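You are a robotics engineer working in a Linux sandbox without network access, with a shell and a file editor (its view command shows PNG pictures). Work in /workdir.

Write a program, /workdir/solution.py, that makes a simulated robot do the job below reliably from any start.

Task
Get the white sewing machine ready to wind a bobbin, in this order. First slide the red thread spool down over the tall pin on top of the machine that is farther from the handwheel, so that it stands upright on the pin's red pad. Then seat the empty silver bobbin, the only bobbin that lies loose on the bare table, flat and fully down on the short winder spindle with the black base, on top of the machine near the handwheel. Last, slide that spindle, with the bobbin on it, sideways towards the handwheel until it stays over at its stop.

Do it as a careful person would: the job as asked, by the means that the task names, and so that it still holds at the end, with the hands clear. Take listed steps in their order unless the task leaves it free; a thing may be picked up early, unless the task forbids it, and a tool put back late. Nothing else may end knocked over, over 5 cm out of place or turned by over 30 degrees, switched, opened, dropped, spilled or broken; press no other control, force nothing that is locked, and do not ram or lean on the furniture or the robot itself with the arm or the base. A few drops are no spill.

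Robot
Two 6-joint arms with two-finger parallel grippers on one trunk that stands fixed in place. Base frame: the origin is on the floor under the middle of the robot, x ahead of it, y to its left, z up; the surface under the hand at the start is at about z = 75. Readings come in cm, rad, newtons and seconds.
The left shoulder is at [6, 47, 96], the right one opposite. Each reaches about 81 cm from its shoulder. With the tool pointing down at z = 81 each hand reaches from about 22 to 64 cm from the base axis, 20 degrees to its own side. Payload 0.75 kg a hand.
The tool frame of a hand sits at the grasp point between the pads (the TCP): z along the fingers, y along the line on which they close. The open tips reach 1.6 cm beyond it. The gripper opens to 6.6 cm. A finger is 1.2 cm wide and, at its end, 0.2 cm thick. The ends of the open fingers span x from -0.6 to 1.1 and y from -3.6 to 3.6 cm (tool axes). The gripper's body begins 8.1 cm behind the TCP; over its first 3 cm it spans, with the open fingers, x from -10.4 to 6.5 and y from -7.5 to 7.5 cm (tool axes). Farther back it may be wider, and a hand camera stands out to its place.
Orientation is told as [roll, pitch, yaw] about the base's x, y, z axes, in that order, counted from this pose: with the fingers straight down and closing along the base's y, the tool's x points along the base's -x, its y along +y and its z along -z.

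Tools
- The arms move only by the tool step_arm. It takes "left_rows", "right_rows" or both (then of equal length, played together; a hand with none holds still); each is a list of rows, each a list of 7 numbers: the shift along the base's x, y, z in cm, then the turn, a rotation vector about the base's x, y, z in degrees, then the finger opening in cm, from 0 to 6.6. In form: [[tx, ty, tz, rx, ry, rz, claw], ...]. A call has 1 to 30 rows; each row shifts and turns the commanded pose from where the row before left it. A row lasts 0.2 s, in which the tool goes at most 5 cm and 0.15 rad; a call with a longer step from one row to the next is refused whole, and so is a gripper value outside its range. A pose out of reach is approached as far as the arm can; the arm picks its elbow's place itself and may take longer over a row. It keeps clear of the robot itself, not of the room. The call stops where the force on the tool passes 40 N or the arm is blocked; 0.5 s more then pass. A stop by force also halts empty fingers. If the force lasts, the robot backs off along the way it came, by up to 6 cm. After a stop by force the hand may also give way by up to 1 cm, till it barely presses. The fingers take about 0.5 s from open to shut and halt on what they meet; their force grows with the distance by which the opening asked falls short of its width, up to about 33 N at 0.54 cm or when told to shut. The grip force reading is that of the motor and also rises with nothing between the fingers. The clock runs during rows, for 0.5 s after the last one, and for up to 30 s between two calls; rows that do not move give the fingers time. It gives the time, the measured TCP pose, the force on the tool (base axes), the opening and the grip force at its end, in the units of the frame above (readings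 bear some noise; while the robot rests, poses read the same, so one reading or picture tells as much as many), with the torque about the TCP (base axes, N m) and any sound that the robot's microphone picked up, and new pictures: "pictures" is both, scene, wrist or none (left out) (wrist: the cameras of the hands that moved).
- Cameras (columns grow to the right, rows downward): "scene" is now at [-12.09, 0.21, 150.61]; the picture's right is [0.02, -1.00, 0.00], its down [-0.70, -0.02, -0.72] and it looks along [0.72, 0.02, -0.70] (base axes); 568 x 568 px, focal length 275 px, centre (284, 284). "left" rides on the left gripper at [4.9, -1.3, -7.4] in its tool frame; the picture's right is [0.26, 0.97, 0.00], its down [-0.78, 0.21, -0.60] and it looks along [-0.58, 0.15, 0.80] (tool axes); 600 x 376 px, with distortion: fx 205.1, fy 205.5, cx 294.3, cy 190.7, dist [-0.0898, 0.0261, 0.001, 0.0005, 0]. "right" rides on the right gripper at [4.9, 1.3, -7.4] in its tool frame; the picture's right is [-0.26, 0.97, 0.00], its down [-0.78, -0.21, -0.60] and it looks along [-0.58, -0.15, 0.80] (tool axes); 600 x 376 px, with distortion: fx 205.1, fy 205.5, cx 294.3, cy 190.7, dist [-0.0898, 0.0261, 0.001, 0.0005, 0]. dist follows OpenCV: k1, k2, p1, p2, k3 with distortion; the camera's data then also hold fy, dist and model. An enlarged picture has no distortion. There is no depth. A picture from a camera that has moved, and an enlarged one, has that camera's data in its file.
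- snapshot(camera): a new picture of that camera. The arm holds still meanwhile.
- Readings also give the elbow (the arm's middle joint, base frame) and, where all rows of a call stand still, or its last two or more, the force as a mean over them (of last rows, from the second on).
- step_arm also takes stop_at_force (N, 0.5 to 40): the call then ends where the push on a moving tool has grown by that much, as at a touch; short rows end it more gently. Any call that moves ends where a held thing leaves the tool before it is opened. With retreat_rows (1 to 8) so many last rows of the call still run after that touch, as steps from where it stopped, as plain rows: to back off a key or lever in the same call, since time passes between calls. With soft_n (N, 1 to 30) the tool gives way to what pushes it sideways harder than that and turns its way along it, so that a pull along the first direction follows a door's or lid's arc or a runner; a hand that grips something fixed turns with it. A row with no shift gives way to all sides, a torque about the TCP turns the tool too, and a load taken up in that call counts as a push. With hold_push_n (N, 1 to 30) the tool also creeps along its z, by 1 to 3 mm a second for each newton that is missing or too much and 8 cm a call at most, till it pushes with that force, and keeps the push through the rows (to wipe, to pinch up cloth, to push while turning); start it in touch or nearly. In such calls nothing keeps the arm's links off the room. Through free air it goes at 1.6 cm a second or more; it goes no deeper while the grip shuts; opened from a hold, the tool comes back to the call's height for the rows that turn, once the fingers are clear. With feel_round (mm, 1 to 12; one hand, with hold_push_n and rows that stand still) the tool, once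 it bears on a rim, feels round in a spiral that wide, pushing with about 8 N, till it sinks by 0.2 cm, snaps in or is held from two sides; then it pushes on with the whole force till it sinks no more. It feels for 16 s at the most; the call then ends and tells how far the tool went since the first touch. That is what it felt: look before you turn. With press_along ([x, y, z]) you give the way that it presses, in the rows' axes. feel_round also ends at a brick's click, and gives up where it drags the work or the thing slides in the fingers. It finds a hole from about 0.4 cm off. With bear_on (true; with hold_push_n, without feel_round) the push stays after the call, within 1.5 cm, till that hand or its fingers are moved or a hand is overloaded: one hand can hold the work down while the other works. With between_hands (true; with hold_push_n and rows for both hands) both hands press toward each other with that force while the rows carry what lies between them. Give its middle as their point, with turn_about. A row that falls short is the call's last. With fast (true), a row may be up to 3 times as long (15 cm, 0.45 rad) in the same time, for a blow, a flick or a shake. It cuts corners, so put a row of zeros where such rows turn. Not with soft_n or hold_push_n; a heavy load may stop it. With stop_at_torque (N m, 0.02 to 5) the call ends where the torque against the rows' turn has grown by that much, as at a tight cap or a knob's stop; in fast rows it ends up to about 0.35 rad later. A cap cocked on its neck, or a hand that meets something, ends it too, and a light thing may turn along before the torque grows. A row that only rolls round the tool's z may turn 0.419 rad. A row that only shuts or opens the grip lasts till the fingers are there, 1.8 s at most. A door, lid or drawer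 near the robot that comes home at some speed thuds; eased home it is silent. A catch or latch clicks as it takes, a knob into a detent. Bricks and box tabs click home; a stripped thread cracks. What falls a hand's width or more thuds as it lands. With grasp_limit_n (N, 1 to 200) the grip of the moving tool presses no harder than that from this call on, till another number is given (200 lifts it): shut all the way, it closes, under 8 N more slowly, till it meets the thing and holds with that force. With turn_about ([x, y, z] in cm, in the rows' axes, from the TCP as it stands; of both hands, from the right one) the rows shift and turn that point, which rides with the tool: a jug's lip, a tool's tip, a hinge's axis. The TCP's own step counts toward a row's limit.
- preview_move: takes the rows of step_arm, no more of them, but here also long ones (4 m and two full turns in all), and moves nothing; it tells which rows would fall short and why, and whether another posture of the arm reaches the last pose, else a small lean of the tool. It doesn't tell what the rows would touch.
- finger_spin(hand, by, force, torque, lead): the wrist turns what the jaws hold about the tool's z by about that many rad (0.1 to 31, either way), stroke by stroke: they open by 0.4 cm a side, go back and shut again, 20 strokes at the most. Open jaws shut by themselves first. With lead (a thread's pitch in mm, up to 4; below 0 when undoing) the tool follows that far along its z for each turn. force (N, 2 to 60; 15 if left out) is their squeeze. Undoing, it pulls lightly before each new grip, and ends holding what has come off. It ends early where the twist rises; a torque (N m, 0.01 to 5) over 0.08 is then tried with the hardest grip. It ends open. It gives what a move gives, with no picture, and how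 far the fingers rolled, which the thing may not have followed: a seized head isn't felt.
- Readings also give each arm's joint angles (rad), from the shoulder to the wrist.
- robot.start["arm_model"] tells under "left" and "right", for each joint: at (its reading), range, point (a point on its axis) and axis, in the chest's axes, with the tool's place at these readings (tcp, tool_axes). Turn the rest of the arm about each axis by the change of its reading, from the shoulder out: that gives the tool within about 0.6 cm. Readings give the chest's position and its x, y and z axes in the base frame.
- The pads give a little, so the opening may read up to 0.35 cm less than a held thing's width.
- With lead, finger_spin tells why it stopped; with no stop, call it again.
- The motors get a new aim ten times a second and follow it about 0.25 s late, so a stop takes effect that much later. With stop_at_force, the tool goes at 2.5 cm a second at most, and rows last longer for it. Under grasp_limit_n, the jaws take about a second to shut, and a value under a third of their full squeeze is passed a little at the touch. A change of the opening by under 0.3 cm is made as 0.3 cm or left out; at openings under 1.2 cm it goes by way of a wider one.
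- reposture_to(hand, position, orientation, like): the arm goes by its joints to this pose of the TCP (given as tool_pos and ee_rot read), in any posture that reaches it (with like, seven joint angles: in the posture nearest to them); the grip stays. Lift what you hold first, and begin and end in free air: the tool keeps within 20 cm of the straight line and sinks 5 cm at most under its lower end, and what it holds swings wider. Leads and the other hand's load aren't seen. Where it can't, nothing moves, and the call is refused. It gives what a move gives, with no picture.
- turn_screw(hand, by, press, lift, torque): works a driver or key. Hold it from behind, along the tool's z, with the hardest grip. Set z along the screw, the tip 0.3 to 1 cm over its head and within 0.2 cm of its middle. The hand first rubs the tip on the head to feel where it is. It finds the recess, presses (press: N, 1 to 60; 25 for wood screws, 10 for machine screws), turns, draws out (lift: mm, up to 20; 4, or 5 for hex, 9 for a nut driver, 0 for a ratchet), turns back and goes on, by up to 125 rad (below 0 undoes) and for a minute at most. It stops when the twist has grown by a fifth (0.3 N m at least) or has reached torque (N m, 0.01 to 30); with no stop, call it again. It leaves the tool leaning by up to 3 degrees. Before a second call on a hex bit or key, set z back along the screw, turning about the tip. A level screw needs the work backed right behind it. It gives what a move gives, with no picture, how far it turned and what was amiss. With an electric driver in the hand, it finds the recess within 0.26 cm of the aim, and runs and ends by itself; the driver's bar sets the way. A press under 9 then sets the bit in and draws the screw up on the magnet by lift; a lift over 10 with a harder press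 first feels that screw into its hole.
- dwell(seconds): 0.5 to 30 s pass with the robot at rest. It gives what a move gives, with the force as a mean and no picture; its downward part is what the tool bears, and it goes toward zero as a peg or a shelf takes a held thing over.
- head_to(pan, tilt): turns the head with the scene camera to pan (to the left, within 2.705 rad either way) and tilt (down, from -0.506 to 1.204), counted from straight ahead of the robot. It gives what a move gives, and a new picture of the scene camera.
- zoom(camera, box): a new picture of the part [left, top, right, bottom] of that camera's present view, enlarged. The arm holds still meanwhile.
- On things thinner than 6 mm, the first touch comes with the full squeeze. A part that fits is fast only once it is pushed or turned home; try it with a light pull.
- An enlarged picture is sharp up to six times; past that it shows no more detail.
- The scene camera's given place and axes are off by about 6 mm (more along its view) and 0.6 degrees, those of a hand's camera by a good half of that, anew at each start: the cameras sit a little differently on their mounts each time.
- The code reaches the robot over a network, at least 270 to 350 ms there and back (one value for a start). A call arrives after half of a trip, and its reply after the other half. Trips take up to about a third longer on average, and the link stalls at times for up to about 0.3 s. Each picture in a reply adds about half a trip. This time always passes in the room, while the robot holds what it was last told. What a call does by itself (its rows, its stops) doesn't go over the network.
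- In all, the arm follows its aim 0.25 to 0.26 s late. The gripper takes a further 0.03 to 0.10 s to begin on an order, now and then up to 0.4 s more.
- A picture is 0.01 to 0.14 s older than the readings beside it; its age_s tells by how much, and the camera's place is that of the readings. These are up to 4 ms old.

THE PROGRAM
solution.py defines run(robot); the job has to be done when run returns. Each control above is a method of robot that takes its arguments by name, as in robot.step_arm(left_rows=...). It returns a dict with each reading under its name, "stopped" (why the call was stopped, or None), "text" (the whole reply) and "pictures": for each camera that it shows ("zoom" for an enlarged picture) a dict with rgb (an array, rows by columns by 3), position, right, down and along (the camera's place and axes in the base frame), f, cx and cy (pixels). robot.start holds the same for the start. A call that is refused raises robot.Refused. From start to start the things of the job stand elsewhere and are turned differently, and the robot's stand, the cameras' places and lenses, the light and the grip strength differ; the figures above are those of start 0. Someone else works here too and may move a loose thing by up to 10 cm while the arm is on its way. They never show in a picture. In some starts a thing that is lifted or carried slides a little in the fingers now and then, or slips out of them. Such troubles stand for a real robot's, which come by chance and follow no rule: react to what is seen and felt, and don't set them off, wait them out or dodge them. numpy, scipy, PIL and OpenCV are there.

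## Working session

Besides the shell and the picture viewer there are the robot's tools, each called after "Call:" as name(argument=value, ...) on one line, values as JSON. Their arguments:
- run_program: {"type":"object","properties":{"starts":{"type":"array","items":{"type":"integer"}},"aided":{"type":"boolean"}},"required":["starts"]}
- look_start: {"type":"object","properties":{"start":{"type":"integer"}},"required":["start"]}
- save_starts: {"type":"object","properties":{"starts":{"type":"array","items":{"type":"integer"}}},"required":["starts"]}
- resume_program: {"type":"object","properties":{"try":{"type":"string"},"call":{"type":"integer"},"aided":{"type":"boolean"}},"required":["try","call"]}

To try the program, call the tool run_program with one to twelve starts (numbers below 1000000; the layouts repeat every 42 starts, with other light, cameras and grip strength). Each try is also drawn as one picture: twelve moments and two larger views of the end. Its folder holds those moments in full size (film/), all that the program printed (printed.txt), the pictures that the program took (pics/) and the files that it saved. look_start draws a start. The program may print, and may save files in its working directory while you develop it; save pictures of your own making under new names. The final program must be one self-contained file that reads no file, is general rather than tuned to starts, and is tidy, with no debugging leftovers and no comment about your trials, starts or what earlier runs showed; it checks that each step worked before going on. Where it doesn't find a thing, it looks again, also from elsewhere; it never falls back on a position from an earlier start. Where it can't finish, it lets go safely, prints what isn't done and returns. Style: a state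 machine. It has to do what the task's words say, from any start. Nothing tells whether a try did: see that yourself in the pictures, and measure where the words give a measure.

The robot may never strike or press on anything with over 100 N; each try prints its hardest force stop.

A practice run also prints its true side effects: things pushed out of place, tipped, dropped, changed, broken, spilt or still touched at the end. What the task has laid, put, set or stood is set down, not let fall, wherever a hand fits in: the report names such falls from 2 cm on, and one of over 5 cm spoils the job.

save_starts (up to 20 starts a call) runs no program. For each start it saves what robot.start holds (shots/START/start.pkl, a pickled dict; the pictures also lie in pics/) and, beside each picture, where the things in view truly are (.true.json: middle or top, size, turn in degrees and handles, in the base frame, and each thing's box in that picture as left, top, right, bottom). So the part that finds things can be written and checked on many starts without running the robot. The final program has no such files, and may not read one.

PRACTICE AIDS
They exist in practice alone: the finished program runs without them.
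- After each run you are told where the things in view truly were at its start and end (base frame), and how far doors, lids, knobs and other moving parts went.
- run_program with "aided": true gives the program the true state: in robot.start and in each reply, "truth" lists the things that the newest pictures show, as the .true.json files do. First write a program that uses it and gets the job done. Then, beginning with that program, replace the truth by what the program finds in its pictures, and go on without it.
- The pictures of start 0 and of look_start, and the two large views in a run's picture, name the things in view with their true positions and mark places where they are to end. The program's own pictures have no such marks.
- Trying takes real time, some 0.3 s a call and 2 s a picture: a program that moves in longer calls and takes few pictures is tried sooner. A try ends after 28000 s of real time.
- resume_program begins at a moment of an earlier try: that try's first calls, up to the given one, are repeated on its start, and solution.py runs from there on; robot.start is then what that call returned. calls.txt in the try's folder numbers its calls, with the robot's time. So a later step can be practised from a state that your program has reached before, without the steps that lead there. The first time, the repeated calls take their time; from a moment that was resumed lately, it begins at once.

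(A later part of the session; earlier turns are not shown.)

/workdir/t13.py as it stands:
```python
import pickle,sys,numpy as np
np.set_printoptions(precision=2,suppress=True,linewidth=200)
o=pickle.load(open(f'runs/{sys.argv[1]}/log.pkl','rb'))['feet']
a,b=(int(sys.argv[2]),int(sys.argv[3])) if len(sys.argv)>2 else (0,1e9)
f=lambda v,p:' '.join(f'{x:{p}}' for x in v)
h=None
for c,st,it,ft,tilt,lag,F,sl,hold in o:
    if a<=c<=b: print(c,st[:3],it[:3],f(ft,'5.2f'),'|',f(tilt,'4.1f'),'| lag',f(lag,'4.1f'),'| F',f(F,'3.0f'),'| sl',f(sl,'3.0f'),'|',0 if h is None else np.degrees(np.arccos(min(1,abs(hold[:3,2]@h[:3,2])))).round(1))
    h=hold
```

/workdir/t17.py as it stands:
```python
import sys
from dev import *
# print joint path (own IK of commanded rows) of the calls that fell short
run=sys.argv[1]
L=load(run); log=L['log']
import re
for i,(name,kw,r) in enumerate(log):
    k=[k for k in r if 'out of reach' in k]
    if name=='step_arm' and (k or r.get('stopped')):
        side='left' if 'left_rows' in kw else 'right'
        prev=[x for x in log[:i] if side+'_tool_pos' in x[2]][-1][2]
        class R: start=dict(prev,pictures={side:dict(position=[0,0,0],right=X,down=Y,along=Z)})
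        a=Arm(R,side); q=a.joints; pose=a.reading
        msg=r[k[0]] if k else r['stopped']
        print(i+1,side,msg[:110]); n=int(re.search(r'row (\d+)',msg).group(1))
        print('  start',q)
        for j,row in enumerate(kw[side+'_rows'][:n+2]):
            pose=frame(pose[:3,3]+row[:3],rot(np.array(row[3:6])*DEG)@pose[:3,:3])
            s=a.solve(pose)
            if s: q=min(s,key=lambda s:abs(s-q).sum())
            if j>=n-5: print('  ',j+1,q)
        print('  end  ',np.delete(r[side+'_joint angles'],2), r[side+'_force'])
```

Call:
run_program(starts=[4,8,15,16,21,24,26,28,36,39], aided=true)

```text
start 4: the program ran to its end; ended at 270 s after 154 calls; force stops 0; side effects: none; picture: runs/027_start4/film.png
truly, at the start (base frame, cm): thread spool middle [26.1, 17.0, 77.4], turned 125.0 degrees; left spool pin top [50.1, -6.8, 104.6], turned -90.0 degrees; empty bobbin middle [35.2, -31.7, 75.6], turned 134.0 degrees; winder bobbin seat top [48.3, -15.4, 104.9], turned -90.0 degrees; handwheel middle [48.3, -22.1, 99.0], turned to -0.0 degrees (shut 0.0, open 360.0); length dial middle [42.9, -14.3, 99.3], turned to 110.0 degrees (shut 0.0, open 220.0); stubby screwdriver middle [33.0, 55.0, 76.6], turned -90.0 degrees; lint brush middle [25.0, 55.1, 75.3], turned -90.0 degrees; tension dial middle [45.3, 11.4, 99.0], turned to 60.0 degrees (shut 0.0, open 160.0); tailors chalk middle [33.3, -60.0, 75.3], turned -90.0 degrees; thread spool middle [41.0, 31.0, 77.4], turned -90.0 degrees; pattern dial middle [41.7, -14.3, 90.0], turned to 0.0 degrees (shut 0.0, open 280.0); take-up lever middle [44.6, 8.9, 98.6], slid to -0.0 (shut -5.0, open 3.0); button middle [49.0, -50.5, 75.2], turned -30.0 degrees
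truly, at the end (base frame, cm): thread spool middle [50.1, -6.8, 107.0], turned 38.0 degrees; left spool pin top [50.1, -6.8, 104.6], turned -90.0 degrees; empty bobbin middle [48.3, -16.2, 105.5], turned 68.0 degrees; winder bobbin seat top [48.3, -16.2, 104.9], turned -90.0 degrees; bobbin winder middle [48.3, -16.2, 104.6], slid to 0.8 (shut 0.0, open 0.8); handwheel middle [48.3, -22.1, 99.0], turned to -0.6 degrees (shut 0.0, open 360.0); winder spindle middle [48.3, -16.2, 105.3], turned to -3.6 degrees (shut 0.0, open 360.0); stubby screwdriver middle [33.0, 55.0, 76.6], turned -90.0 degrees; length dial middle [42.9, -14.3, 99.3], turned to 110.0 degrees (shut 0.0, open 220.0)
truly, parts that move: handwheel turns from 0 (shut) to 360 (open) degrees: -0 at the start, -0.6 to -0 on the way, -0.6 at the end; length dial turns from 0 (shut) to 220 (open) degrees: 110 at the start, 110 to 110 on the way, 110 at the end; tension dial turns from 0 (shut) to 160 (open) degrees: 60 at the start, 60 to 60 on the way, 60 at the end; pattern dial turns from 0 (shut) to 280 (open) degrees: 0 at the start, 0 to 0 on the way, 0 at the end; take-up lever slides from -50 (shut) to 30 (open) mm: -0 at the start, -0.1 to -0 on the way, -0.1 at the end; bobbin winder slides from 0 (shut) to 8 (open) mm: 0 at the start, 0 to 8 on the way, 8 at the end; winder spindle turns from 0 (shut) to 360 (open) degrees: -0 at the start, -6.6 to 1.6 on the way, -3.6 at the end; presser bar slides from -2 (shut) to 11 (open) mm: 6.4 at the start, 6.4 to 6.4 on the way, 6.4 at the end
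   ! 148 step_arm {'heard': 'click'}
The machine is ready to wind a bobbin.
surv0 insp5 find6 appr8 gras10 carr25 thre30 lowe51 rele60 insp64 find66 appr68 gras69 carr86 thre91 lowe116 rele121 insp125 appr127 gras128 slid142 rele148 insp152

start 8: the program ran to its end; ended at 266 s after 149 calls; force stops 0; side effects: none; picture: runs/027_start8/film.png
truly, at the start (base frame, cm): thread spool middle [30.1, 34.0, 77.4], turned -124.0 degrees; left spool pin top [50.1, -1.8, 104.6], turned -90.0 degrees; empty bobbin middle [31.1, -20.9, 75.6], turned 147.0 degrees; winder bobbin seat top [48.3, -10.4, 104.9], turned -90.0 degrees; tension dial middle [45.3, 16.4, 99.0], turned to 60.0 degrees (shut 0.0, open 160.0); handwheel middle [48.3, -17.1, 99.0], turned to -0.0 degrees (shut 0.0, open 360.0); thread spool middle [41.0, 36.0, 77.4], turned -90.0 degrees; tailors chalk middle [33.3, -55.0, 75.3], turned -90.0 degrees; stubby screwdriver middle [33.0, 60.0, 76.6], turned -90.0 degrees; lint brush middle [25.0, 60.1, 75.3], turned -90.0 degrees; length dial middle [42.9, -9.3, 99.3], turned to 110.0 degrees (shut 0.0, open 220.0); button middle [49.0, -45.5, 75.2], turned -30.0 degrees
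truly, at the end (base frame, cm): thread spool middle [50.1, -1.7, 107.0], turned 117.0 degrees; left spool pin top [50.1, -1.8, 104.6], turned -90.0 degrees; empty bobbin middle [48.3, -11.2, 105.5], turned 93.0 degrees; winder bobbin seat top [48.3, -11.2, 104.9], turned -90.0 degrees; bobbin winder middle [48.3, -11.2, 104.6], slid to 0.8 (shut 0.0, open 0.8); tension dial middle [45.3, 16.4, 99.0], turned to 60.0 degrees (shut 0.0, open 160.0); handwheel middle [48.3, -17.1, 99.0], turned to -0.6 degrees (shut 0.0, open 360.0); stubby screwdriver middle [33.0, 60.0, 76.6], turned -90.0 degrees
truly, parts that move: tension dial turns from 0 (shut) to 160 (open) degrees: 60 at the start, 60 to 60 on the way, 60 at the end; handwheel turns from 0 (shut) to 360 (open) degrees: -0 at the start, -0.6 to -0 on the way, -0.6 at the end; length dial turns from 0 (shut) to 220 (open) degrees: 110 at the start, 110 to 110 on the way, 110 at the end; bobbin winder slides from 0 (shut) to 8 (open) mm: 0 at the start, 0 to 8 on the way, 8 at the end; presser bar slides from -2 (shut) to 11 (open) mm: 6.4 at the start, 6.4 to 6.4 on the way, 6.4 at the end; carrying handle turns from 0 (shut) to 90 (open) degrees: -0 at the start, -0 to -0 on the way, -0 at the end; pattern dial turns from 0 (shut) to 280 (open) degrees: 0 at the start, 0 to 0 on the way, 0 at the end; reverse lever slides from 0 (shut) to 11 (open) mm: -0 at the start, -0 to -0 on the way, -0 at the end
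   ! 143 step_arm {'heard': 'click'}
The machine is ready to wind a bobbin.
surv0 insp5 find6 appr8 gras10 carr21 thre26 lowe43 rele52 insp56 find59 appr61 gras62 carr78 thre83 lowe110 rele115 insp119 appr121 gras122 slid139 rele143 insp147

start 15: the program ran to its end; ended at 271 s after 152 calls; force stops 0; side effects: none; picture: runs/027_start15/film.png
truly, at the start (base frame, cm): thread spool middle [31.2, 21.8, 77.4], turned -130.0 degrees; left spool pin top [50.1, -6.8, 104.6], turned -90.0 degrees; empty bobbin middle [37.7, -34.4, 75.6], turned 160.0 degrees; winder bobbin seat top [48.3, -15.4, 104.9], turned -90.0 degrees; handwheel middle [48.3, -22.1, 99.0], turned to -0.0 degrees (shut 0.0, open 360.0); length dial middle [42.9, -14.3, 99.3], turned to 110.0 degrees (shut 0.0, open 220.0); stubby screwdriver middle [33.0, 55.0, 76.6], turned -90.0 degrees; lint brush middle [25.0, 55.1, 75.3], turned -90.0 degrees; tension dial middle [45.3, 11.4, 99.0], turned to 60.0 degrees (shut 0.0, open 160.0); tailors chalk middle [33.3, -60.0, 75.3], turned -90.0 degrees; thread spool middle [41.0, 31.0, 77.4], turned -90.0 degrees; pattern dial middle [41.7, -14.3, 90.0], turned to 0.0 degrees (shut 0.0, open 280.0); take-up lever middle [44.6, 8.9, 98.6], slid to -0.0 (shut -5.0, open 3.0)
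truly, at the end (base frame, cm): thread spool middle [50.0, -6.9, 107.0], turned 144.0 degrees; left spool pin top [50.1, -6.8, 104.6], turned -90.0 degrees; empty bobbin middle [48.3, -16.2, 105.5], turned 101.0 degrees; winder bobbin seat top [48.3, -16.2, 104.9], turned -90.0 degrees; bobbin winder middle [48.3, -16.2, 104.6], slid to 0.8 (shut 0.0, open 0.8); handwheel middle [48.3, -22.1, 99.0], turned to -0.6 degrees (shut 0.0, open 360.0); winder spindle middle [48.3, -16.2, 105.3], turned to 26.7 degrees (shut 0.0, open 360.0); length dial middle [42.9, -14.3, 99.3], turned to 110.0 degrees (shut 0.0, open 220.0); stubby screwdriver middle [33.0, 55.0, 76.6], turned -90.0 degrees
truly, parts that move: handwheel turns from 0 (shut) to 360 (open) degrees: -0 at the start, -0.6 to -0 on the way, -0.6 at the end; length dial turns from 0 (shut) to 220 (open) degrees: 110 at the start, 110 to 110 on the way, 110 at the end; tension dial turns from 0 (shut) to 160 (open) degrees: 60 at the start, 60 to 60 on the way, 60 at the end; pattern dial turns from 0 (shut) to 280 (open) degrees: 0 at the start, 0 to 0 on the way, 0 at the end; take-up lever slides from -50 (shut) to 30 (open) mm: -0 at the start, -0.1 to -0 on the way, -0.1 at the end; bobbin winder slides from 0 (shut) to 8 (open) mm: 0 at the start, 0 to 8 on the way, 8 at the end; winder spindle turns from 0 (shut) to 360 (open) degrees: -0 at the start, -0 to 26.7 on the way, 26.7 at the end; carrying handle turns from 0 (shut) to 90 (open) degrees: -0 at the start, -0 to -0 on the way, -0 at the end
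   ! 146 step_arm {'heard': 'click'}
The machine is ready to wind a bobbin.
surv0 insp5 find6 appr8 gras10 carr26 thre31 lowe46 rele57 insp61 find63 appr65 gras66 carr81 thre85 lowe110 rele115 insp119 appr121 gras122 slid139 rele146 insp150

start 16: the program ran to its end; ended at 272 s after 152 calls; force stops 0; side effects: none; picture: runs/027_start16/film.png
truly, at the start (base frame, cm): thread spool middle [30.6, 43.4, 77.4], turned 130.0 degrees; left spool pin top [55.1, 18.2, 104.6], turned -90.0 degrees; empty bobbin middle [41.9, -4.8, 75.6], turned -125.0 degrees; winder bobbin seat top [53.3, 9.6, 104.9], turned -90.0 degrees; tension dial middle [50.3, 36.4, 99.0], turned to 60.0 degrees (shut 0.0, open 160.0); carrying handle middle [49.6, 22.5, 105.0], turned to -0.0 degrees (shut 0.0, open 90.0); extension table middle [52.0, 34.5, 79.9], turned -90.0 degrees; thread spool middle [46.0, 56.0, 77.4], turned -90.0 degrees; tailors chalk middle [38.3, -35.0, 75.3], turned -90.0 degrees; length dial middle [47.9, 10.7, 99.3], turned to 110.0 degrees (shut 0.0, open 220.0); sewing machine middle [52.0, 23.0, 92.4], turned -90.0 degrees
truly, at the end (base frame, cm): thread spool middle [55.1, 18.2, 107.0], turned 5.0 degrees; left spool pin top [55.1, 18.2, 104.6], turned -90.0 degrees; empty bobbin middle [53.3, 8.8, 105.5], turned -152.0 degrees; winder bobbin seat top [53.3, 8.8, 104.9], turned -90.0 degrees; bobbin winder middle [53.3, 8.8, 104.6], slid to 0.8 (shut 0.0, open 0.8); tension dial middle [50.3, 36.4, 99.0], turned to 60.0 degrees (shut 0.0, open 160.0); carrying handle middle [49.6, 22.5, 105.0], turned to -0.0 degrees (shut 0.0, open 90.0)
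truly, parts that move: tension dial turns from 0 (shut) to 160 (open) degrees: 60 at the start, 60 to 60 on the way, 60 at the end; carrying handle turns from 0 (shut) to 90 (open) degrees: -0 at the start, -0 to -0 on the way, -0 at the end; length dial turns from 0 (shut) to 220 (open) degrees: 110 at the start, 110 to 110 on the way, 110 at the end; bobbin winder slides from 0 (shut) to 8 (open) mm: 0 at the start, 0 to 8 on the way, 8 at the end; needle threader lever slides from 0 (shut) to 22 (open) mm: -0 at the start, -0 to -0 on the way, -0 at the end; needle bar slides from -17 (shut) to 17 (open) mm: 6.3 at the start, 6.3 to 6.3 on the way, 6.3 at the end; needle bar carrier slides from -3 (shut) to 3 (open) mm: 0 at the start, 0 to 0 on the way, 0 at the end; feed dogs slides from -4 (shut) to 4 (open) mm: -0 at the start, -0 to -0 on the way, -0 at the end
   ! 146 step_arm {'heard': 'click'}
The machine is ready to wind a bobbin.
surv0 insp5 find6 appr8 gras9 carr23 thre27 lowe46 rele56 insp60 find62 appr64 gras66 carr79 thre83 lowe110 rele115 insp119 appr121 gras122 slid139 rele146 insp150

start 21: the program ran to its end; ended at 280 s after 153 calls; force stops 0; side effects: none; picture: runs/027_start21/film.png
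truly, at the start (base frame, cm): thread spool middle [48.4, -14.8, 77.4], turned 158.0 degrees; left spool pin top [44.8, -54.4, 104.6], turned -135.0 degrees; empty bobbin middle [22.3, -68.7, 75.6], turned 105.0 degrees; winder bobbin seat top [37.4, -59.2, 104.9], turned -135.0 degrees; bobbin winder middle [37.4, -59.2, 104.6], slid to 0.0 (shut 0.0, open 0.8); carrying handle middle [43.9, -47.4, 105.0], turned to -0.0 degrees (shut 0.0, open 90.0); length dial middle [34.4, -54.6, 99.3], turned to 110.0 degrees (shut 0.0, open 220.0); winder spindle middle [37.4, -59.2, 105.3], turned to -0.0 degrees (shut 0.0, open 360.0); tension dial middle [54.2, -38.1, 99.0], turned to 60.0 degrees (shut 0.0, open 160.0); pattern dial middle [33.5, -53.7, 90.0], turned to 0.0 degrees (shut 0.0, open 280.0); handwheel middle [32.7, -63.9, 99.0], turned to -0.0 degrees (shut 0.0, open 360.0); sewing machine middle [46.0, -48.8, 92.4], turned -135.0 degrees
truly, at the end (base frame, cm): thread spool middle [44.8, -54.3, 107.0], turned 128.0 degrees; left spool pin top [44.8, -54.4, 104.6], turned -135.0 degrees; empty bobbin middle [36.8, -59.8, 105.5], turned 83.0 degrees; winder bobbin seat top [36.9, -59.7, 104.9], turned -135.0 degrees; bobbin winder middle [36.9, -59.7, 104.6], slid to 0.8 (shut 0.0, open 0.8); winder spindle middle [36.9, -59.7, 105.3], turned to -9.4 degrees (shut 0.0, open 360.0); length dial middle [34.4, -54.6, 99.3], turned to 110.0 degrees (shut 0.0, open 220.0); carrying handle middle [43.9, -47.4, 105.0], turned to -0.0 degrees (shut 0.0, open 90.0); handwheel middle [32.7, -63.9, 99.0], turned to -0.7 degrees (shut 0.0, open 360.0); pattern dial middle [33.5, -53.7, 90.0], turned to 0.0 degrees (shut 0.0, open 280.0); sewing machine middle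 [46.0, -48.8, 92.4], turned -135.0 degrees; reverse lever middle [33.7, -53.9, 85.2], slid to -0.0 (shut 0.0, open 1.1); tension dial middle [54.2, -38.1, 99.0], turned to 60.0 degrees (shut 0.0, open 160.0)
truly, parts that move: bobbin winder slides from 0 (shut) to 8 (open) mm: 0 at the start, 0 to 8 on the way, 8 at the end; carrying handle turns from 0 (shut) to 90 (open) degrees: -0 at the start, -0 to -0 on the way, -0 at the end; length dial turns from 0 (shut) to 220 (open) degrees: 110 at the start, 110 to 110 on the way, 110 at the end; winder spindle turns from 0 (shut) to 360 (open) degrees: -0 at the start, -19.8 to -0 on the way, -9.4 at the end; tension dial turns from 0 (shut) to 160 (open) degrees: 60 at the start, 60 to 60 on the way, 60 at the end; pattern dial turns from 0 (shut) to 280 (open) degrees: 0 at the start, 0 to 0 on the way, 0 at the end; handwheel turns from 0 (shut) to 360 (open) degrees: -0 at the start, -0.7 to -0 on the way, -0.7 at the end; reverse lever slides from 0 (shut) to 11 (open) mm: -0 at the start, -0 to -0 on the way, -0 at the end
   ! 147 step_arm {'heard': 'click'}
The machine is ready to wind a bobbin.
surv0 insp5 find6 appr8 gras9 carr26 thre30 lowe47 rele56 insp60 find62 appr67 gras68 carr82 thre86 lowe115 rele122 insp126 appr128 gras129 slid143 rele147 insp151

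start 24: the program ran to its end; ended at 424 s after 270 calls; force stops 0; side effects: none; picture: runs/027_start24/film.png
truly, at the start (base frame, cm): thread spool middle [42.8, 20.8, 77.4], turned -132.0 degrees; left spool pin top [60.1, 3.2, 104.6], turned -90.0 degrees; empty bobbin middle [40.5, -18.1, 75.6], turned -156.0 degrees; winder bobbin seat top [58.3, -5.4, 104.9], turned -90.0 degrees; tension dial middle [55.3, 21.4, 99.0], turned to 60.0 degrees (shut 0.0, open 160.0); tailors chalk middle [43.3, -50.0, 75.3], turned -90.0 degrees; thread spool middle [51.0, 41.0, 77.4], turned -90.0 degrees; lint brush middle [35.0, 65.1, 75.3], turned -90.0 degrees
truly, at the end (base frame, cm): thread spool middle [60.0, 3.2, 107.0], turned 173.0 degrees; left spool pin top [60.1, 3.2, 104.6], turned -90.0 degrees; empty bobbin middle [58.3, -6.2, 105.5], turned 120.0 degrees; winder bobbin seat top [58.3, -6.2, 104.9], turned -90.0 degrees; bobbin winder middle [58.3, -6.2, 104.6], slid to 0.8 (shut 0.0, open 0.8)
truly, parts that move: tension dial turns from 0 (shut) to 160 (open) degrees: 60 at the start, 60 to 60 on the way, 60 at the end; bobbin winder slides from 0 (shut) to 8 (open) mm: 0 at the start, 0 to 8 on the way, 8 at the end; feed dogs slides from -4 (shut) to 4 (open) mm: -0 at the start, -0 to -0 on the way, -0 at the end; presser bar slides from -2 (shut) to 11 (open) mm: 6.4 at the start, 6.4 to 6.4 on the way, 6.4 at the end; reverse lever slides from 0 (shut) to 11 (open) mm: -0 at the start, -0 to -0 on the way, -0 at the end; pattern dial turns from 0 (shut) to 280 (open) degrees: 0 at the start, 0 to 0 on the way, 0 at the end; carrying handle turns from 0 (shut) to 90 (open) degrees: -0 at the start, -0 to -0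 on the way, -0 at the end; length dial turns from 0 (shut) to 220 (open) degrees: 110 at the start, 110 to 110 on the way, 110 at the end
thread: the red spool missed its post
carry: the bobbin has shifted in the hand
   ! 264 step_arm {'heard': 'click'}
The machine is ready to wind a bobbin.
surv0 insp6 find7 appr9 gras10 carr29 thre33 reco128 carr129 thre133 lowe153 rele162 insp166 find169 appr171 gras172 carr190 reco194 carr194 thre198 lowe227 rele233 insp237 appr239 gras240 slid259 rele264 insp268

start 26: the program ran to its end; ended at 321 s after 169 calls; force stops 0; side effects: none; picture: runs/027_start26/film.png
truly, at the start (base frame, cm): thread spool middle [26.9, 27.5, 77.4], turned 82.0 degrees; left spool pin top [50.1, -6.8, 104.6], turned -90.0 degrees; empty bobbin middle [40.0, -31.1, 75.6], turned 5.0 degrees; winder bobbin seat top [48.3, -15.4, 104.9], turned -90.0 degrees; handwheel middle [48.3, -22.1, 99.0], turned to -0.0 degrees (shut 0.0, open 360.0); length dial middle [42.9, -14.3, 99.3], turned to 110.0 degrees (shut 0.0, open 220.0); stubby screwdriver middle [33.0, 55.0, 76.6], turned -90.0 degrees; lint brush middle [25.0, 55.1, 75.3], turned -90.0 degrees; tension dial middle [45.3, 11.4, 99.0], turned to 60.0 degrees (shut 0.0, open 160.0); tailors chalk middle [33.3, -60.0, 75.3], turned -90.0 degrees; thread spool middle [41.0, 31.0, 77.4], turned -90.0 degrees; pattern dial middle [41.7, -14.3, 90.0], turned to 0.0 degrees (shut 0.0, open 280.0)
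truly, at the end (base frame, cm): thread spool middle [50.1, -6.9, 107.0], turned 163.0 degrees; left spool pin top [50.1, -6.8, 104.6], turned -90.0 degrees; empty bobbin middle [48.3, -16.2, 105.5], turned -48.0 degrees; winder bobbin seat top [48.3, -16.2, 104.9], turned -90.0 degrees; bobbin winder middle [48.3, -16.2, 104.6], slid to 0.8 (shut 0.0, open 0.8); handwheel middle [48.3, -22.1, 99.0], turned to -0.7 degrees (shut 0.0, open 360.0); winder spindle middle [48.3, -16.2, 105.3], turned to 11.4 degrees (shut 0.0, open 360.0); length dial middle [42.9, -14.3, 99.3], turned to 110.0 degrees (shut 0.0, open 220.0); stubby screwdriver middle [33.0, 55.0, 76.6], turned -90.0 degrees
truly, parts that move: handwheel turns from 0 (shut) to 360 (open) degrees: -0 at the start, -0.7 to -0 on the way, -0.7 at the end; length dial turns from 0 (shut) to 220 (open) degrees: 110 at the start, 110 to 110 on the way, 110 at the end; tension dial turns from 0 (shut) to 160 (open) degrees: 60 at the start, 60 to 60 on the way, 60 at the end; pattern dial turns from 0 (shut) to 280 (open) degrees: 0 at the start, 0 to 0 on the way, 0 at the end; bobbin winder slides from 0 (shut) to 8 (open) mm: 0 at the start, 0 to 8 on the way, 8 at the end; winder spindle turns from 0 (shut) to 360 (open) degrees: -0 at the start, -0.4 to 11.6 on the way, 11.4 at the end; feed dogs slides from -4 (shut) to 4 (open) mm: -0 at the start, -0 to -0 on the way, -0 at the end; presser bar slides from -2 (shut) to 11 (open) mm: 6.4 at the start, 6.4 to 6.4 on the way, 6.4 at the end
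   ! 15 step_arm {'left hand out of reach, approached as far as the arm can': "row 1 (row 1: the arm would meet the robot's body; short by 0.7 cm and 0.0 rad)"}
grasp: the left arm was held up: left hand out of reach, approached as far as the arm can
   ! 163 step_arm {'heard': 'click'}
The machine is ready to wind a bobbin.
surv0 insp5 find6 appr8 gras10 reco15 rele15 insp17 find20 appr22 gras23 carr35 thre40 lowe61 rele69 insp73 find76 appr78 gras79 carr93 thre98 lowe127 rele132 insp136 appr138 gras139 slid156 rele163 insp167

start 28: the program ran to its end; ended at 259 s after 150 calls; force stops 0; side effects: none; picture: runs/027_start28/film.png
truly, at the start (base frame, cm): thread spool middle [57.3, -13.2, 77.4], turned -176.0 degrees; left spool pin top [51.8, -40.2, 104.6], turned -135.0 degrees; empty bobbin middle [26.9, -40.7, 75.6], turned -96.0 degrees; winder bobbin seat top [44.5, -45.0, 104.9], turned -135.0 degrees; bobbin winder middle [44.5, -45.0, 104.6], slid to 0.0 (shut 0.0, open 0.8); winder spindle middle [44.5, -45.0, 105.3], turned to -0.0 degrees (shut 0.0, open 360.0); length dial middle [41.4, -40.4, 99.3], turned to 110.0 degrees (shut 0.0, open 220.0); handwheel middle [39.8, -49.7, 99.0], turned to -0.0 degrees (shut 0.0, open 360.0); carrying handle middle [51.0, -33.3, 105.0], turned to -0.0 degrees (shut 0.0, open 90.0); pattern dial middle [40.6, -39.6, 90.0], turned to 0.0 degrees (shut 0.0, open 280.0); reverse lever middle [40.7, -39.7, 85.3], slid to -0.0 (shut 0.0, open 1.1); sewing machine middle [53.0, -34.6, 92.4], turned -135.0 degrees
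truly, at the end (base frame, cm): thread spool middle [51.9, -40.1, 107.0], turned 141.0 degrees; left spool pin top [51.8, -40.2, 104.6], turned -135.0 degrees; empty bobbin middle [43.9, -45.6, 105.5], turned 45.0 degrees; winder bobbin seat top [43.9, -45.6, 104.9], turned -135.0 degrees; bobbin winder middle [43.9, -45.6, 104.6], slid to 0.8 (shut 0.0, open 0.8); winder spindle middle [43.9, -45.6, 105.3], turned to 3.8 degrees (shut 0.0, open 360.0); handwheel middle [39.8, -49.7, 99.0], turned to -0.6 degrees (shut 0.0, open 360.0); length dial middle [41.4, -40.4, 99.3], turned to 110.0 degrees (shut 0.0, open 220.0); carrying handle middle [51.0, -33.3, 105.0], turned to -0.0 degrees (shut 0.0, open 90.0); pattern dial middle [40.6, -39.6, 90.0], turned to 0.0 degrees (shut 0.0, open 280.0); reverse lever middle [40.7, -39.7, 85.2], slid to -0.0 (shut 0.0, open 1.1); sewing machine middle [53.0, -34.6, 92.4], turned -135.0 degrees; power switch middle [38.3, -47.3, 79.7], turned to -12.0 degrees (shut -12.0, open 12.0); sewing machine cord middle [45.3, -60.8, 80.3]
truly, parts that move: bobbin winder slides from 0 (shut) to 8 (open) mm: 0 at the start, 0 to 8 on the way, 8 at the end; winder spindle turns from 0 (shut) to 360 (open) degrees: -0 at the start, -0.9 to 5.7 on the way, 3.8 at the end; length dial turns from 0 (shut) to 220 (open) degrees: 110 at the start, 110 to 110 on the way, 110 at the end; handwheel turns from 0 (shut) to 360 (open) degrees: -0 at the start, -0.6 to -0 on the way, -0.6 at the end; carrying handle turns from 0 (shut) to 90 (open) degrees: -0 at the start, -0 to -0 on the way, -0 at the end; pattern dial turns from 0 (shut) to 280 (open) degrees: 0 at the start, 0 to 0 on the way, 0 at the end; reverse lever slides from 0 (shut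) to 11 (open) mm: -0 at the start, -0 to -0 on the way, -0 at the end; needle bar carrier slides from -3 (shut) to 3 (open) mm: 0 at the start, 0 to 0 on the way, 0 at the end
   ! 144 step_arm {'heard': 'click'}
The machine is ready to wind a bobbin.
surv0 insp5 find6 appr8 gras10 carr25 thre29 lowe46 rele55 insp59 find61 appr63 gras65 carr79 thre84 lowe112 rele119 insp123 appr125 gras126 slid139 rele144 insp148

start 36: the program ran to its end; ended at 306 s after 163 calls; force stops 0; side effects: none; picture: runs/027_start36/film.png
truly, at the start (base frame, cm): thread spool middle [20.7, 31.5, 77.4], turned 114.0 degrees; left spool pin top [45.1, 8.2, 104.6], turned -90.0 degrees; empty bobbin middle [33.4, -13.2, 75.6], turned 44.0 degrees; winder bobbin seat top [43.3, -0.4, 104.9], turned -90.0 degrees; tension dial middle [40.3, 26.4, 99.0], turned to 60.0 degrees (shut 0.0, open 160.0); take-up lever middle [39.6, 23.9, 98.6], slid to -0.0 (shut -5.0, open 3.0); carrying handle middle [39.6, 12.5, 105.0], turned to -0.0 degrees (shut 0.0, open 90.0); thread spool middle [36.0, 46.0, 77.4], turned -90.0 degrees; tailors chalk middle [28.3, -45.0, 75.3], turned -90.0 degrees; hemmer foot middle [41.5, 23.9, 83.3], turned -98.0 degrees; extension table middle [42.0, 24.5, 79.9], turned -90.0 degrees; button middle [46.5, -41.5, 75.2], turned -60.0 degrees; button middle [44.0, -35.5, 75.2], turned -30.0 degrees
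truly, at the end (base frame, cm): thread spool middle [45.1, 8.2, 107.0], turned -146.0 degrees; left spool pin top [45.1, 8.2, 104.6], turned -90.0 degrees; empty bobbin middle [43.3, -1.2, 105.5], turned -47.0 degrees; winder bobbin seat top [43.3, -1.2, 104.9], turned -90.0 degrees; bobbin winder middle [43.3, -1.2, 104.6], slid to 0.8 (shut 0.0, open 0.8); tension dial middle [40.3, 26.4, 99.0], turned to 60.0 degrees (shut 0.0, open 160.0); take-up lever middle [39.6, 23.9, 98.6], slid to -0.01 (shut -5.0, open 3.0); carrying handle middle [39.6, 12.5, 105.0], turned to -0.0 degrees (shut 0.0, open 90.0); thread spool middle [36.0, 46.0, 77.4], turned -90.0 degrees
truly, parts that move: tension dial turns from 0 (shut) to 160 (open) degrees: 60 at the start, 60 to 60 on the way, 60 at the end; take-up lever slides from -50 (shut) to 30 (open) mm: -0 at the start, -0.1 to -0 on the way, -0.1 at the end; carrying handle turns from 0 (shut) to 90 (open) degrees: -0 at the start, -0 to -0 on the way, -0 at the end; bobbin winder slides from 0 (shut) to 8 (open) mm: 0 at the start, 0 to 8 on the way, 8 at the end; needle bar slides from -17 (shut) to 17 (open) mm: 6.3 at the start, 6.3 to 6.3 on the way, 6.3 at the end; presser bar slides from -2 (shut) to 11 (open) mm: 6.4 at the start, 6.4 to 6.4 on the way, 6.4 at the end; feed dogs slides from -4 (shut) to 4 (open) mm: -0 at the start, -0 to -0 on the way, -0 at the end; length dial turns from 0 (shut) to 220 (open) degrees: 110 at the start, 110 to 110 on the way, 110 at the end
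grasp: the bobbin isn't where it was
   ! 157 step_arm {'heard': 'click'}
The machine is ready to wind a bobbin.
surv0 insp5 find6 appr11 gras13 carr25 thre30 lowe48 rele58 insp62 find64 appr66 gras67 reco71 rele71 insp73 find75 appr77 gras79 carr90 thre95 lowe124 rele129 insp133 appr135 gras136 slid152 rele157 insp161

start 39: the program ran to its end; ended at 410 s after 226 calls; force stops 0; side effects: none; picture: runs/027_start39/film.png
truly, at the start (base frame, cm): thread spool middle [36.0, 35.8, 77.4], turned -72.0 degrees; left spool pin top [60.1, 13.2, 104.6], turned -90.0 degrees; empty bobbin middle [51.9, -10.6, 75.6], turned -90.0 degrees; winder bobbin seat top [58.3, 4.6, 104.9], turned -90.0 degrees; carrying handle middle [54.6, 17.5, 105.0], turned to -0.0 degrees (shut 0.0, open 90.0); tailors chalk middle [43.3, -40.0, 75.3], turned -90.0 degrees; thread spool middle [51.0, 51.0, 77.4], turned -90.0 degrees
truly, at the end (base frame, cm): thread spool middle [60.0, 13.3, 107.0], turned -180.0 degrees; left spool pin top [60.1, 13.2, 104.6], turned -90.0 degrees; empty bobbin middle [58.3, 3.8, 105.5], turned -110.0 degrees; winder bobbin seat top [58.3, 3.8, 104.9], turned -90.0 degrees; bobbin winder middle [58.3, 3.8, 104.6], slid to 0.8 (shut 0.0, open 0.8); carrying handle middle [54.6, 17.5, 105.0], turned to -0.0 degrees (shut 0.0, open 90.0)
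truly, parts that move: carrying handle turns from 0 (shut) to 90 (open) degrees: -0 at the start, -0 to -0 on the way, -0 at the end; tension dial turns from 0 (shut) to 160 (open) degrees: 60 at the start, 60 to 60 on the way, 60 at the end; bobbin winder slides from 0 (shut) to 8 (open) mm: 0 at the start, 0 to 8 on the way, 8 at the end; feed dogs slides from -4 (shut) to 4 (open) mm: -0 at the start, -0 to -0 on the way, -0 at the end; pattern dial turns from 0 (shut) to 280 (open) degrees: 0 at the start, 0 to 0 on the way, 0 at the end; reverse lever slides from 0 (shut) to 11 (open) mm: -0 at the start, -0 to -0 on the way, -0 at the end; length dial turns from 0 (shut) to 220 (open) degrees: 110 at the start, 110 to 110 on the way, 110 at the end; power switch turns from -12 (shut) to 12 (open) degrees: -12 at the start, -12 to -12 on the way, -12 at the end
grasp: the bobbin isn't where it was
thread: the bobbin has shifted in the hand
   ! 220 step_arm {'heard': 'click'}
The machine is ready to wind a bobbin.
surv0 insp5 find6 appr8 gras9 carr21 thre25 lowe45 rele54 insp58 find60 appr62 gras65 reco70 rele70 insp72 find75 appr77 gras80 set_97 rele108 insp112 find115 appr117 gras118 carr134 thre138 reco142 carr143 thre147 lowe184 rele190 insp194 appr196 gras197 slid214 rele220 insp224
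```

```bash
cd /workdir && cp solution.py exp/good_027.py && python3 t13.py 027_start24 33 128 | awk 'NR<=16 || NR%4==0' | cut -c1-100; echo; python3 t13.py 027_start24 133 162| cut -c1-100; echo;  python3 t13.py 027_start39 138 190| cut -c1-105; python3 t17.py 027_start26
```

```text
33 thr red -15.53 -0.20  1.07 |  3.2  1.6 | lag  0.3 -0.1 -2.4 | F   3  -3  -6 | sl  -3 -20  -5 | 0
36 thr red -3.75  0.21  2.27 |  0.2  0.1 | lag  0.8 -0.4 -2.8 | F  -7   2  -9 | sl   0 -16  -9 | 0.2
39 thr red  0.09 -0.13  1.43 | -0.2 -6.3 | lag  0.1  0.2 -0.7 | F -28   9 -10 | sl   4  14  -6 | 0.3
41 thr red -0.08 -0.25  1.01 |  0.4 -6.5 | lag  0.3  0.1 -1.0 | F   8  -1   5 | sl   2   3   4 | 0.2
43 thr red -0.13 -0.20  0.47 |  0.5 -6.7 | lag  0.2  0.1 -1.2 | F  13  -3   7 | sl  -1   3   6 | 0.2
45 thr red -0.11 -0.26  0.41 |  0.8 -6.7 | lag  0.2 -0.0 -1.1 | F  11  -3   7 | sl  -1   6   6 | 0.1
47 thr red -0.11 -0.30  0.35 |  0.7 -6.6 | lag  0.2 -0.1 -1.1 | F   7  -3   6 | sl  -3   7   5 | 0.1
49 thr red -0.13 -0.26  0.29 |  1.0 -6.6 | lag  0.2 -0.2 -1.2 | F   2  -2   3 | sl  -2   7   3 | 0.1
51 thr red -0.06 -0.22  0.28 |  0.6 -6.1 | lag  0.3 -0.2 -1.2 | F  12  -5   7 | sl  -5   3   6 | 0.0
53 thr red -0.05 -0.19  0.09 |  0.2 -6.4 | lag  0.3 -0.2 -1.3 | F  18  -6   9 | sl  -4   1   7 | 0.1
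55 thr red -0.06 -0.18  0.09 |  0.0 -6.9 | lag  0.4 -0.3 -1.2 | F  18  -6  10 | sl  -4   5   8 | 0.3
57 thr red -0.09 -0.19  0.09 | -0.5 -6.8 | lag  0.3 -0.3 -1.1 | F  13  -5   8 | sl  -4   4   6 | 0.3
59 thr red -0.06 -0.19  0.07 | -0.8 -7.0 | lag  0.3 -0.3 -1.1 | F  13  -6   8 | sl  -7   3   6 | 0.2
61 thr red -0.11 -0.21  0.07 | -0.7 -6.5 | lag  0.3 -0.4 -1.0 | F  18  -8  10 | sl  -8   4   9 | 0.4
63 thr red -0.10 -0.20  0.08 | -0.7 -6.5 | lag  0.3 -0.4 -0.9 | F  16  -7   9 | sl  -6   3   7 | 0.1
65 thr red -0.09 -0.21  0.07 | -0.7 -6.7 | lag  0.3 -0.5 -0.8 | F  21  -8  12 | sl  -7   7  11 | 0.8
73 thr red -0.12 -0.22  0.09 | -1.0 -5.8 | lag  0.2 -0.6 -0.7 | F  15  -7   9 | sl  -8   5   8 | 0.3
81 thr red -0.04 -0.17  0.09 | -1.3 -6.1 | lag  0.3 -0.8 -0.8 | F  20  -8  12 | sl  -9   7  11 | 0.6
89 thr red -0.03 -0.15  0.03 | -1.0 -5.4 | lag  0.2 -0.8 -0.3 | F  23  -9  13 | sl -10   6  12 | 0.5
97 thr red -0.05 -0.10  0.04 | -1.4 -5.7 | lag  0.1 -1.1 -0.1 | F  12  -7   7 | sl -10   4   7 | 0.2
105 thr red -0.06 -0.09  0.05 | -2.1 -4.8 | lag  0.0 -1.3 -0.1 | F   7  -7   7 | sl -14  11   7 | 0.
113 thr red -0.05  0.21  0.07 | -1.5 -5.0 | lag  0.1 -1.1 -0.4 | F   6  -5   6 | sl -10   8   6 | 0.
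121 thr red  0.01  0.26  0.08 | -1.8 -5.0 | lag  0.2 -0.2 -1.0 | F   1  -0   0 | sl   0  -0   0 | 0.

133 thr red -19.69  0.08  1.76 |  2.1 -0.0 | lag  0.7 -0.0 -1.5 | F  16  -6   4 | sl  -0 -20   7 | 0
136 thr red -4.82  0.11  2.12 |  0.0 -0.1 | lag  0.2 -0.0 -1.7 | F -12   5  -7 | sl   4   2  -7 | 0.
138 thr red -0.03 -0.23  1.39 |  0.1 -5.8 | lag  0.0  0.0 -0.8 | F -26   8  -8 | sl   4  16  -6 | 0.
140 thr red -0.03 -0.24  1.39 |  0.3 -5.8 | lag  0.2 -0.1 -0.7 | F  -9   3  -0 | sl   2  14   1 | 0.
142 thr red -0.03 -0.21  0.93 |  0.7 -6.1 | lag  0.3 -0.1 -1.0 | F  11  -4   7 | sl  -3   6   6 | 0.
144 thr red -0.13 -0.23  0.37 |  1.1 -6.2 | lag  0.3 -0.2 -1.3 | F   8  -3   4 | sl  -2   1   4 | 0.
146 thr red -0.08 -0.14  0.30 |  1.0 -6.3 | lag  0.3 -0.1 -1.2 | F   7  -3   5 | sl  -4   5   4 | 0.
148 thr red -0.14 -0.14  0.24 |  0.7 -6.1 | lag  0.3 -0.1 -1.2 | F   8  -4   5 | sl  -4   4   5 | 0.
150 thr red -0.02 -0.21 -0.05 |  0.3 -6.1 | lag  0.3 -0.2 -1.4 | F  15  -6   7 | sl  -5  -1   6 | 0.
152 thr red -0.03 -0.08 -0.35 |  0.3 -6.3 | lag  0.3 -0.1 -1.5 | F  12  -5   6 | sl  -4   0   5 | 0.
154 low red  0.02 -0.08 -0.50 |  0.4 -6.6 | lag  0.3  0.1 -1.5 | F   5  -1   2 | sl   0  -0   2 | 0.
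156 low red  0.09 -0.05 -2.06 |  1.5  0.1 | lag  0.7 -0.2 -3.3 | F  25  -8   2 | sl  -7 -30   2 | 0.
157 low red -0.00  0.04 -3.16 |  0.1 -0.2 | lag  0.8  0.1 -3.4 | F  27  -8   1 | sl  -4 -33   3 | 0.
158 low red  0.03  0.09 -3.57 | -0.8  0.1 | lag  0.7  0.3 -2.0 | F  31  -8   3 | sl  -3 -32   5 | 0.
159 low red -0.17  0.00 -4.53 |  0.0 -0.0 | lag  0.1  0.5  0.2 | F  10  -0   5 | sl   4   4   6 | 0.
160 low red  0.05  0.06 -5.01 | -0.1  0.1 | lag -0.1  0.7  0.6 | F -11   6   4 | sl   9  28   3 | 0.
161 low red  0.05  0.05 -5.01 |  0.0  0.0 | lag -0.1  0.4  1.0 | F  -7   3   6 | sl   4  28   5 | 0.
162 low red  0.14  0.05 -5.05 | -0.6 -0.1 | lag  0.1  0.4  0.9 | F  10  -4  11 | sl  -3  24  13 | 0.

138 thr bob -2.81  0.40  3.76 |  0.9  2.9 | lag -0.2 -0.4 -0.9 | F -19  -1  -6 | sl  -1  16  -4 | 5.7
140 thr bob -0.61  0.35  2.59 |  0.2 -0.4 | lag -0.1 -0.0 -0.7 | F -22   1  -7 | sl   2  14  -5 | 0.1
147 thr bob -2.07  0.64  2.06 |  2.6  0.3 | lag  0.7 -0.3 -2.8 | F  27  -0   7 | sl  -1 -24   5 | 0.2
149 thr bob -0.61  0.13  2.29 |  0.2 -0.2 | lag  0.0 -0.2 -0.7 | F -22   1  -6 | sl   3  17  -4 | 0.1
151 thr bob  0.14  0.07  1.76 | -0.4 -5.9 | lag  0.1  0.0 -0.5 | F -10   1  -1 | sl   1  15   1 | 0.1
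153 thr bob  0.11 -0.13  1.01 |  0.0 -5.9 | lag  0.3 -0.1 -1.1 | F  11   0   7 | sl   2   5   6 | 0.1
155 thr bob -0.01 -0.17  0.67 |  0.6 -5.9 | lag  0.3 -0.1 -1.2 | F  10   0   4 | sl   1  -1   4 | 0.1
157 thr bob -0.04 -0.20  0.23 |  0.9 -5.9 | lag  0.2 -0.2 -1.2 | F  11  -1   7 | sl  -2   4   6 | 0.0
159 thr bob -0.02 -0.20  0.21 |  0.8 -5.9 | lag  0.3 -0.2 -1.1 | F   9  -1   6 | sl  -1   5   6 | 0.0
161 thr bob -0.02 -0.20  0.15 |  0.9 -5.9 | lag  0.3 -0.2 -1.2 | F   7  -0   5 | sl  -0   4   5 | 0.0
163 thr bob -0.03 -0.21 -0.01 |  0.9 -5.9 | lag  0.3 -0.2 -1.2 | F  13  -1   7 | sl  -2   3   7 | 0.0
165 thr bob  0.02 -0.18 -0.02 |  0.4 -5.9 | lag  0.4 -0.2 -1.1 | F  20  -1  11 | sl  -0   2  10 | 0.0
167 thr bob  0.02 -0.18 -0.03 |  0.2 -5.9 | lag  0.3 -0.2 -0.9 | F  21  -1  11 | sl  -0   2  10 | 0.1
169 thr bob -0.00 -0.18 -0.02 |  0.2 -6.0 | lag  0.3 -0.3 -0.8 | F   2  -0   1 | sl  -0   1   1 | 0.0
171 thr bob -0.02 -0.19 -0.02 |  0.2 -6.0 | lag  0.3 -0.4 -0.8 | F  -4  -1  -1 | sl  -2   3  -1 | 0.1
173 thr bob -0.03 -0.14 -0.01 |  0.3 -5.9 | lag  0.3 -0.5 -0.7 | F  -6  -1  -1 | sl  -3   4  -1 | 0.1
175 thr bob -0.05 -0.10 -0.01 |  0.3 -5.9 | lag  0.3 -0.6 -0.7 | F   3  -2   4 | sl  -4   8   4 | 0.0
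177 thr bob -0.04 -0.09 -0.01 |  0.2 -5.8 | lag  0.2 -0.7 -0.6 | F   3  -2   4 | sl  -4   6   4 | 0.1
179 thr bob -0.03 -0.07 -0.01 |  0.1 -5.9 | lag  0.2 -0.7 -0.6 | F  -8  -2  -1 | sl  -5  11  -0 | 0.1
181 thr bob -0.01  0.01 -0.03 |  0.0 -5.7 | lag  0.2 -0.7 -0.5 | F   9  -3   7 | sl  -5   9   7 | 0.1
183 thr bob  0.00  0.03 -0.29 |  0.0 -5.8 | lag  0.2 -0.8 -0.7 | F  10  -2   6 | sl  -5   4   6 | 0.1
185 low bob  0.01  0.04 -0.50 | -0.1 -5.8 | lag  0.2 -0.6 -0.8 | F  11  -1   7 | sl  -2   6   7 | 0.1
187 low bob -0.01  0.01 -0.89 | -0.0  0.2 | lag  0.3 -0.5 -1.1 | F  12  -2   5 | sl  -3  -1   5 | 0.2
188 low bob -0.00  0.02 -1.39 |  0.1  0.2 | lag  0.3 -0.3 -1.2 | F  17  -0   7 | sl   0  -3   7 | 0.0
189 low bob  0.04  0.01 -1.41 | -0.4 -0.2 | lag  0.4 -0.2 -1.1 | F  19  -0  10 | sl   0   4  10 | 0.0
190 low bob  0.01  0.03 -1.41 | -0.5 -0.1 | lag  0.2 -0.3  0.1 | F  13  -1   8 | sl  -3   7   8 | 0.0
15 left row 1 (row 1: the arm would meet the robot's body; short by 0.7 cm and 0.0 rad)
  start [ 1.182  0.827  1.637 -0.536  1.792  2.791]Traceback (most recent call last):
  File "/workdir/t17.py", line 20, in <module>
    if s: q=min(s,key=lambda s:abs(s-q).sum())
       ^
ValueError: The truth value of an array with more than one element is ambiguous. Use a.any() or a.all()
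```

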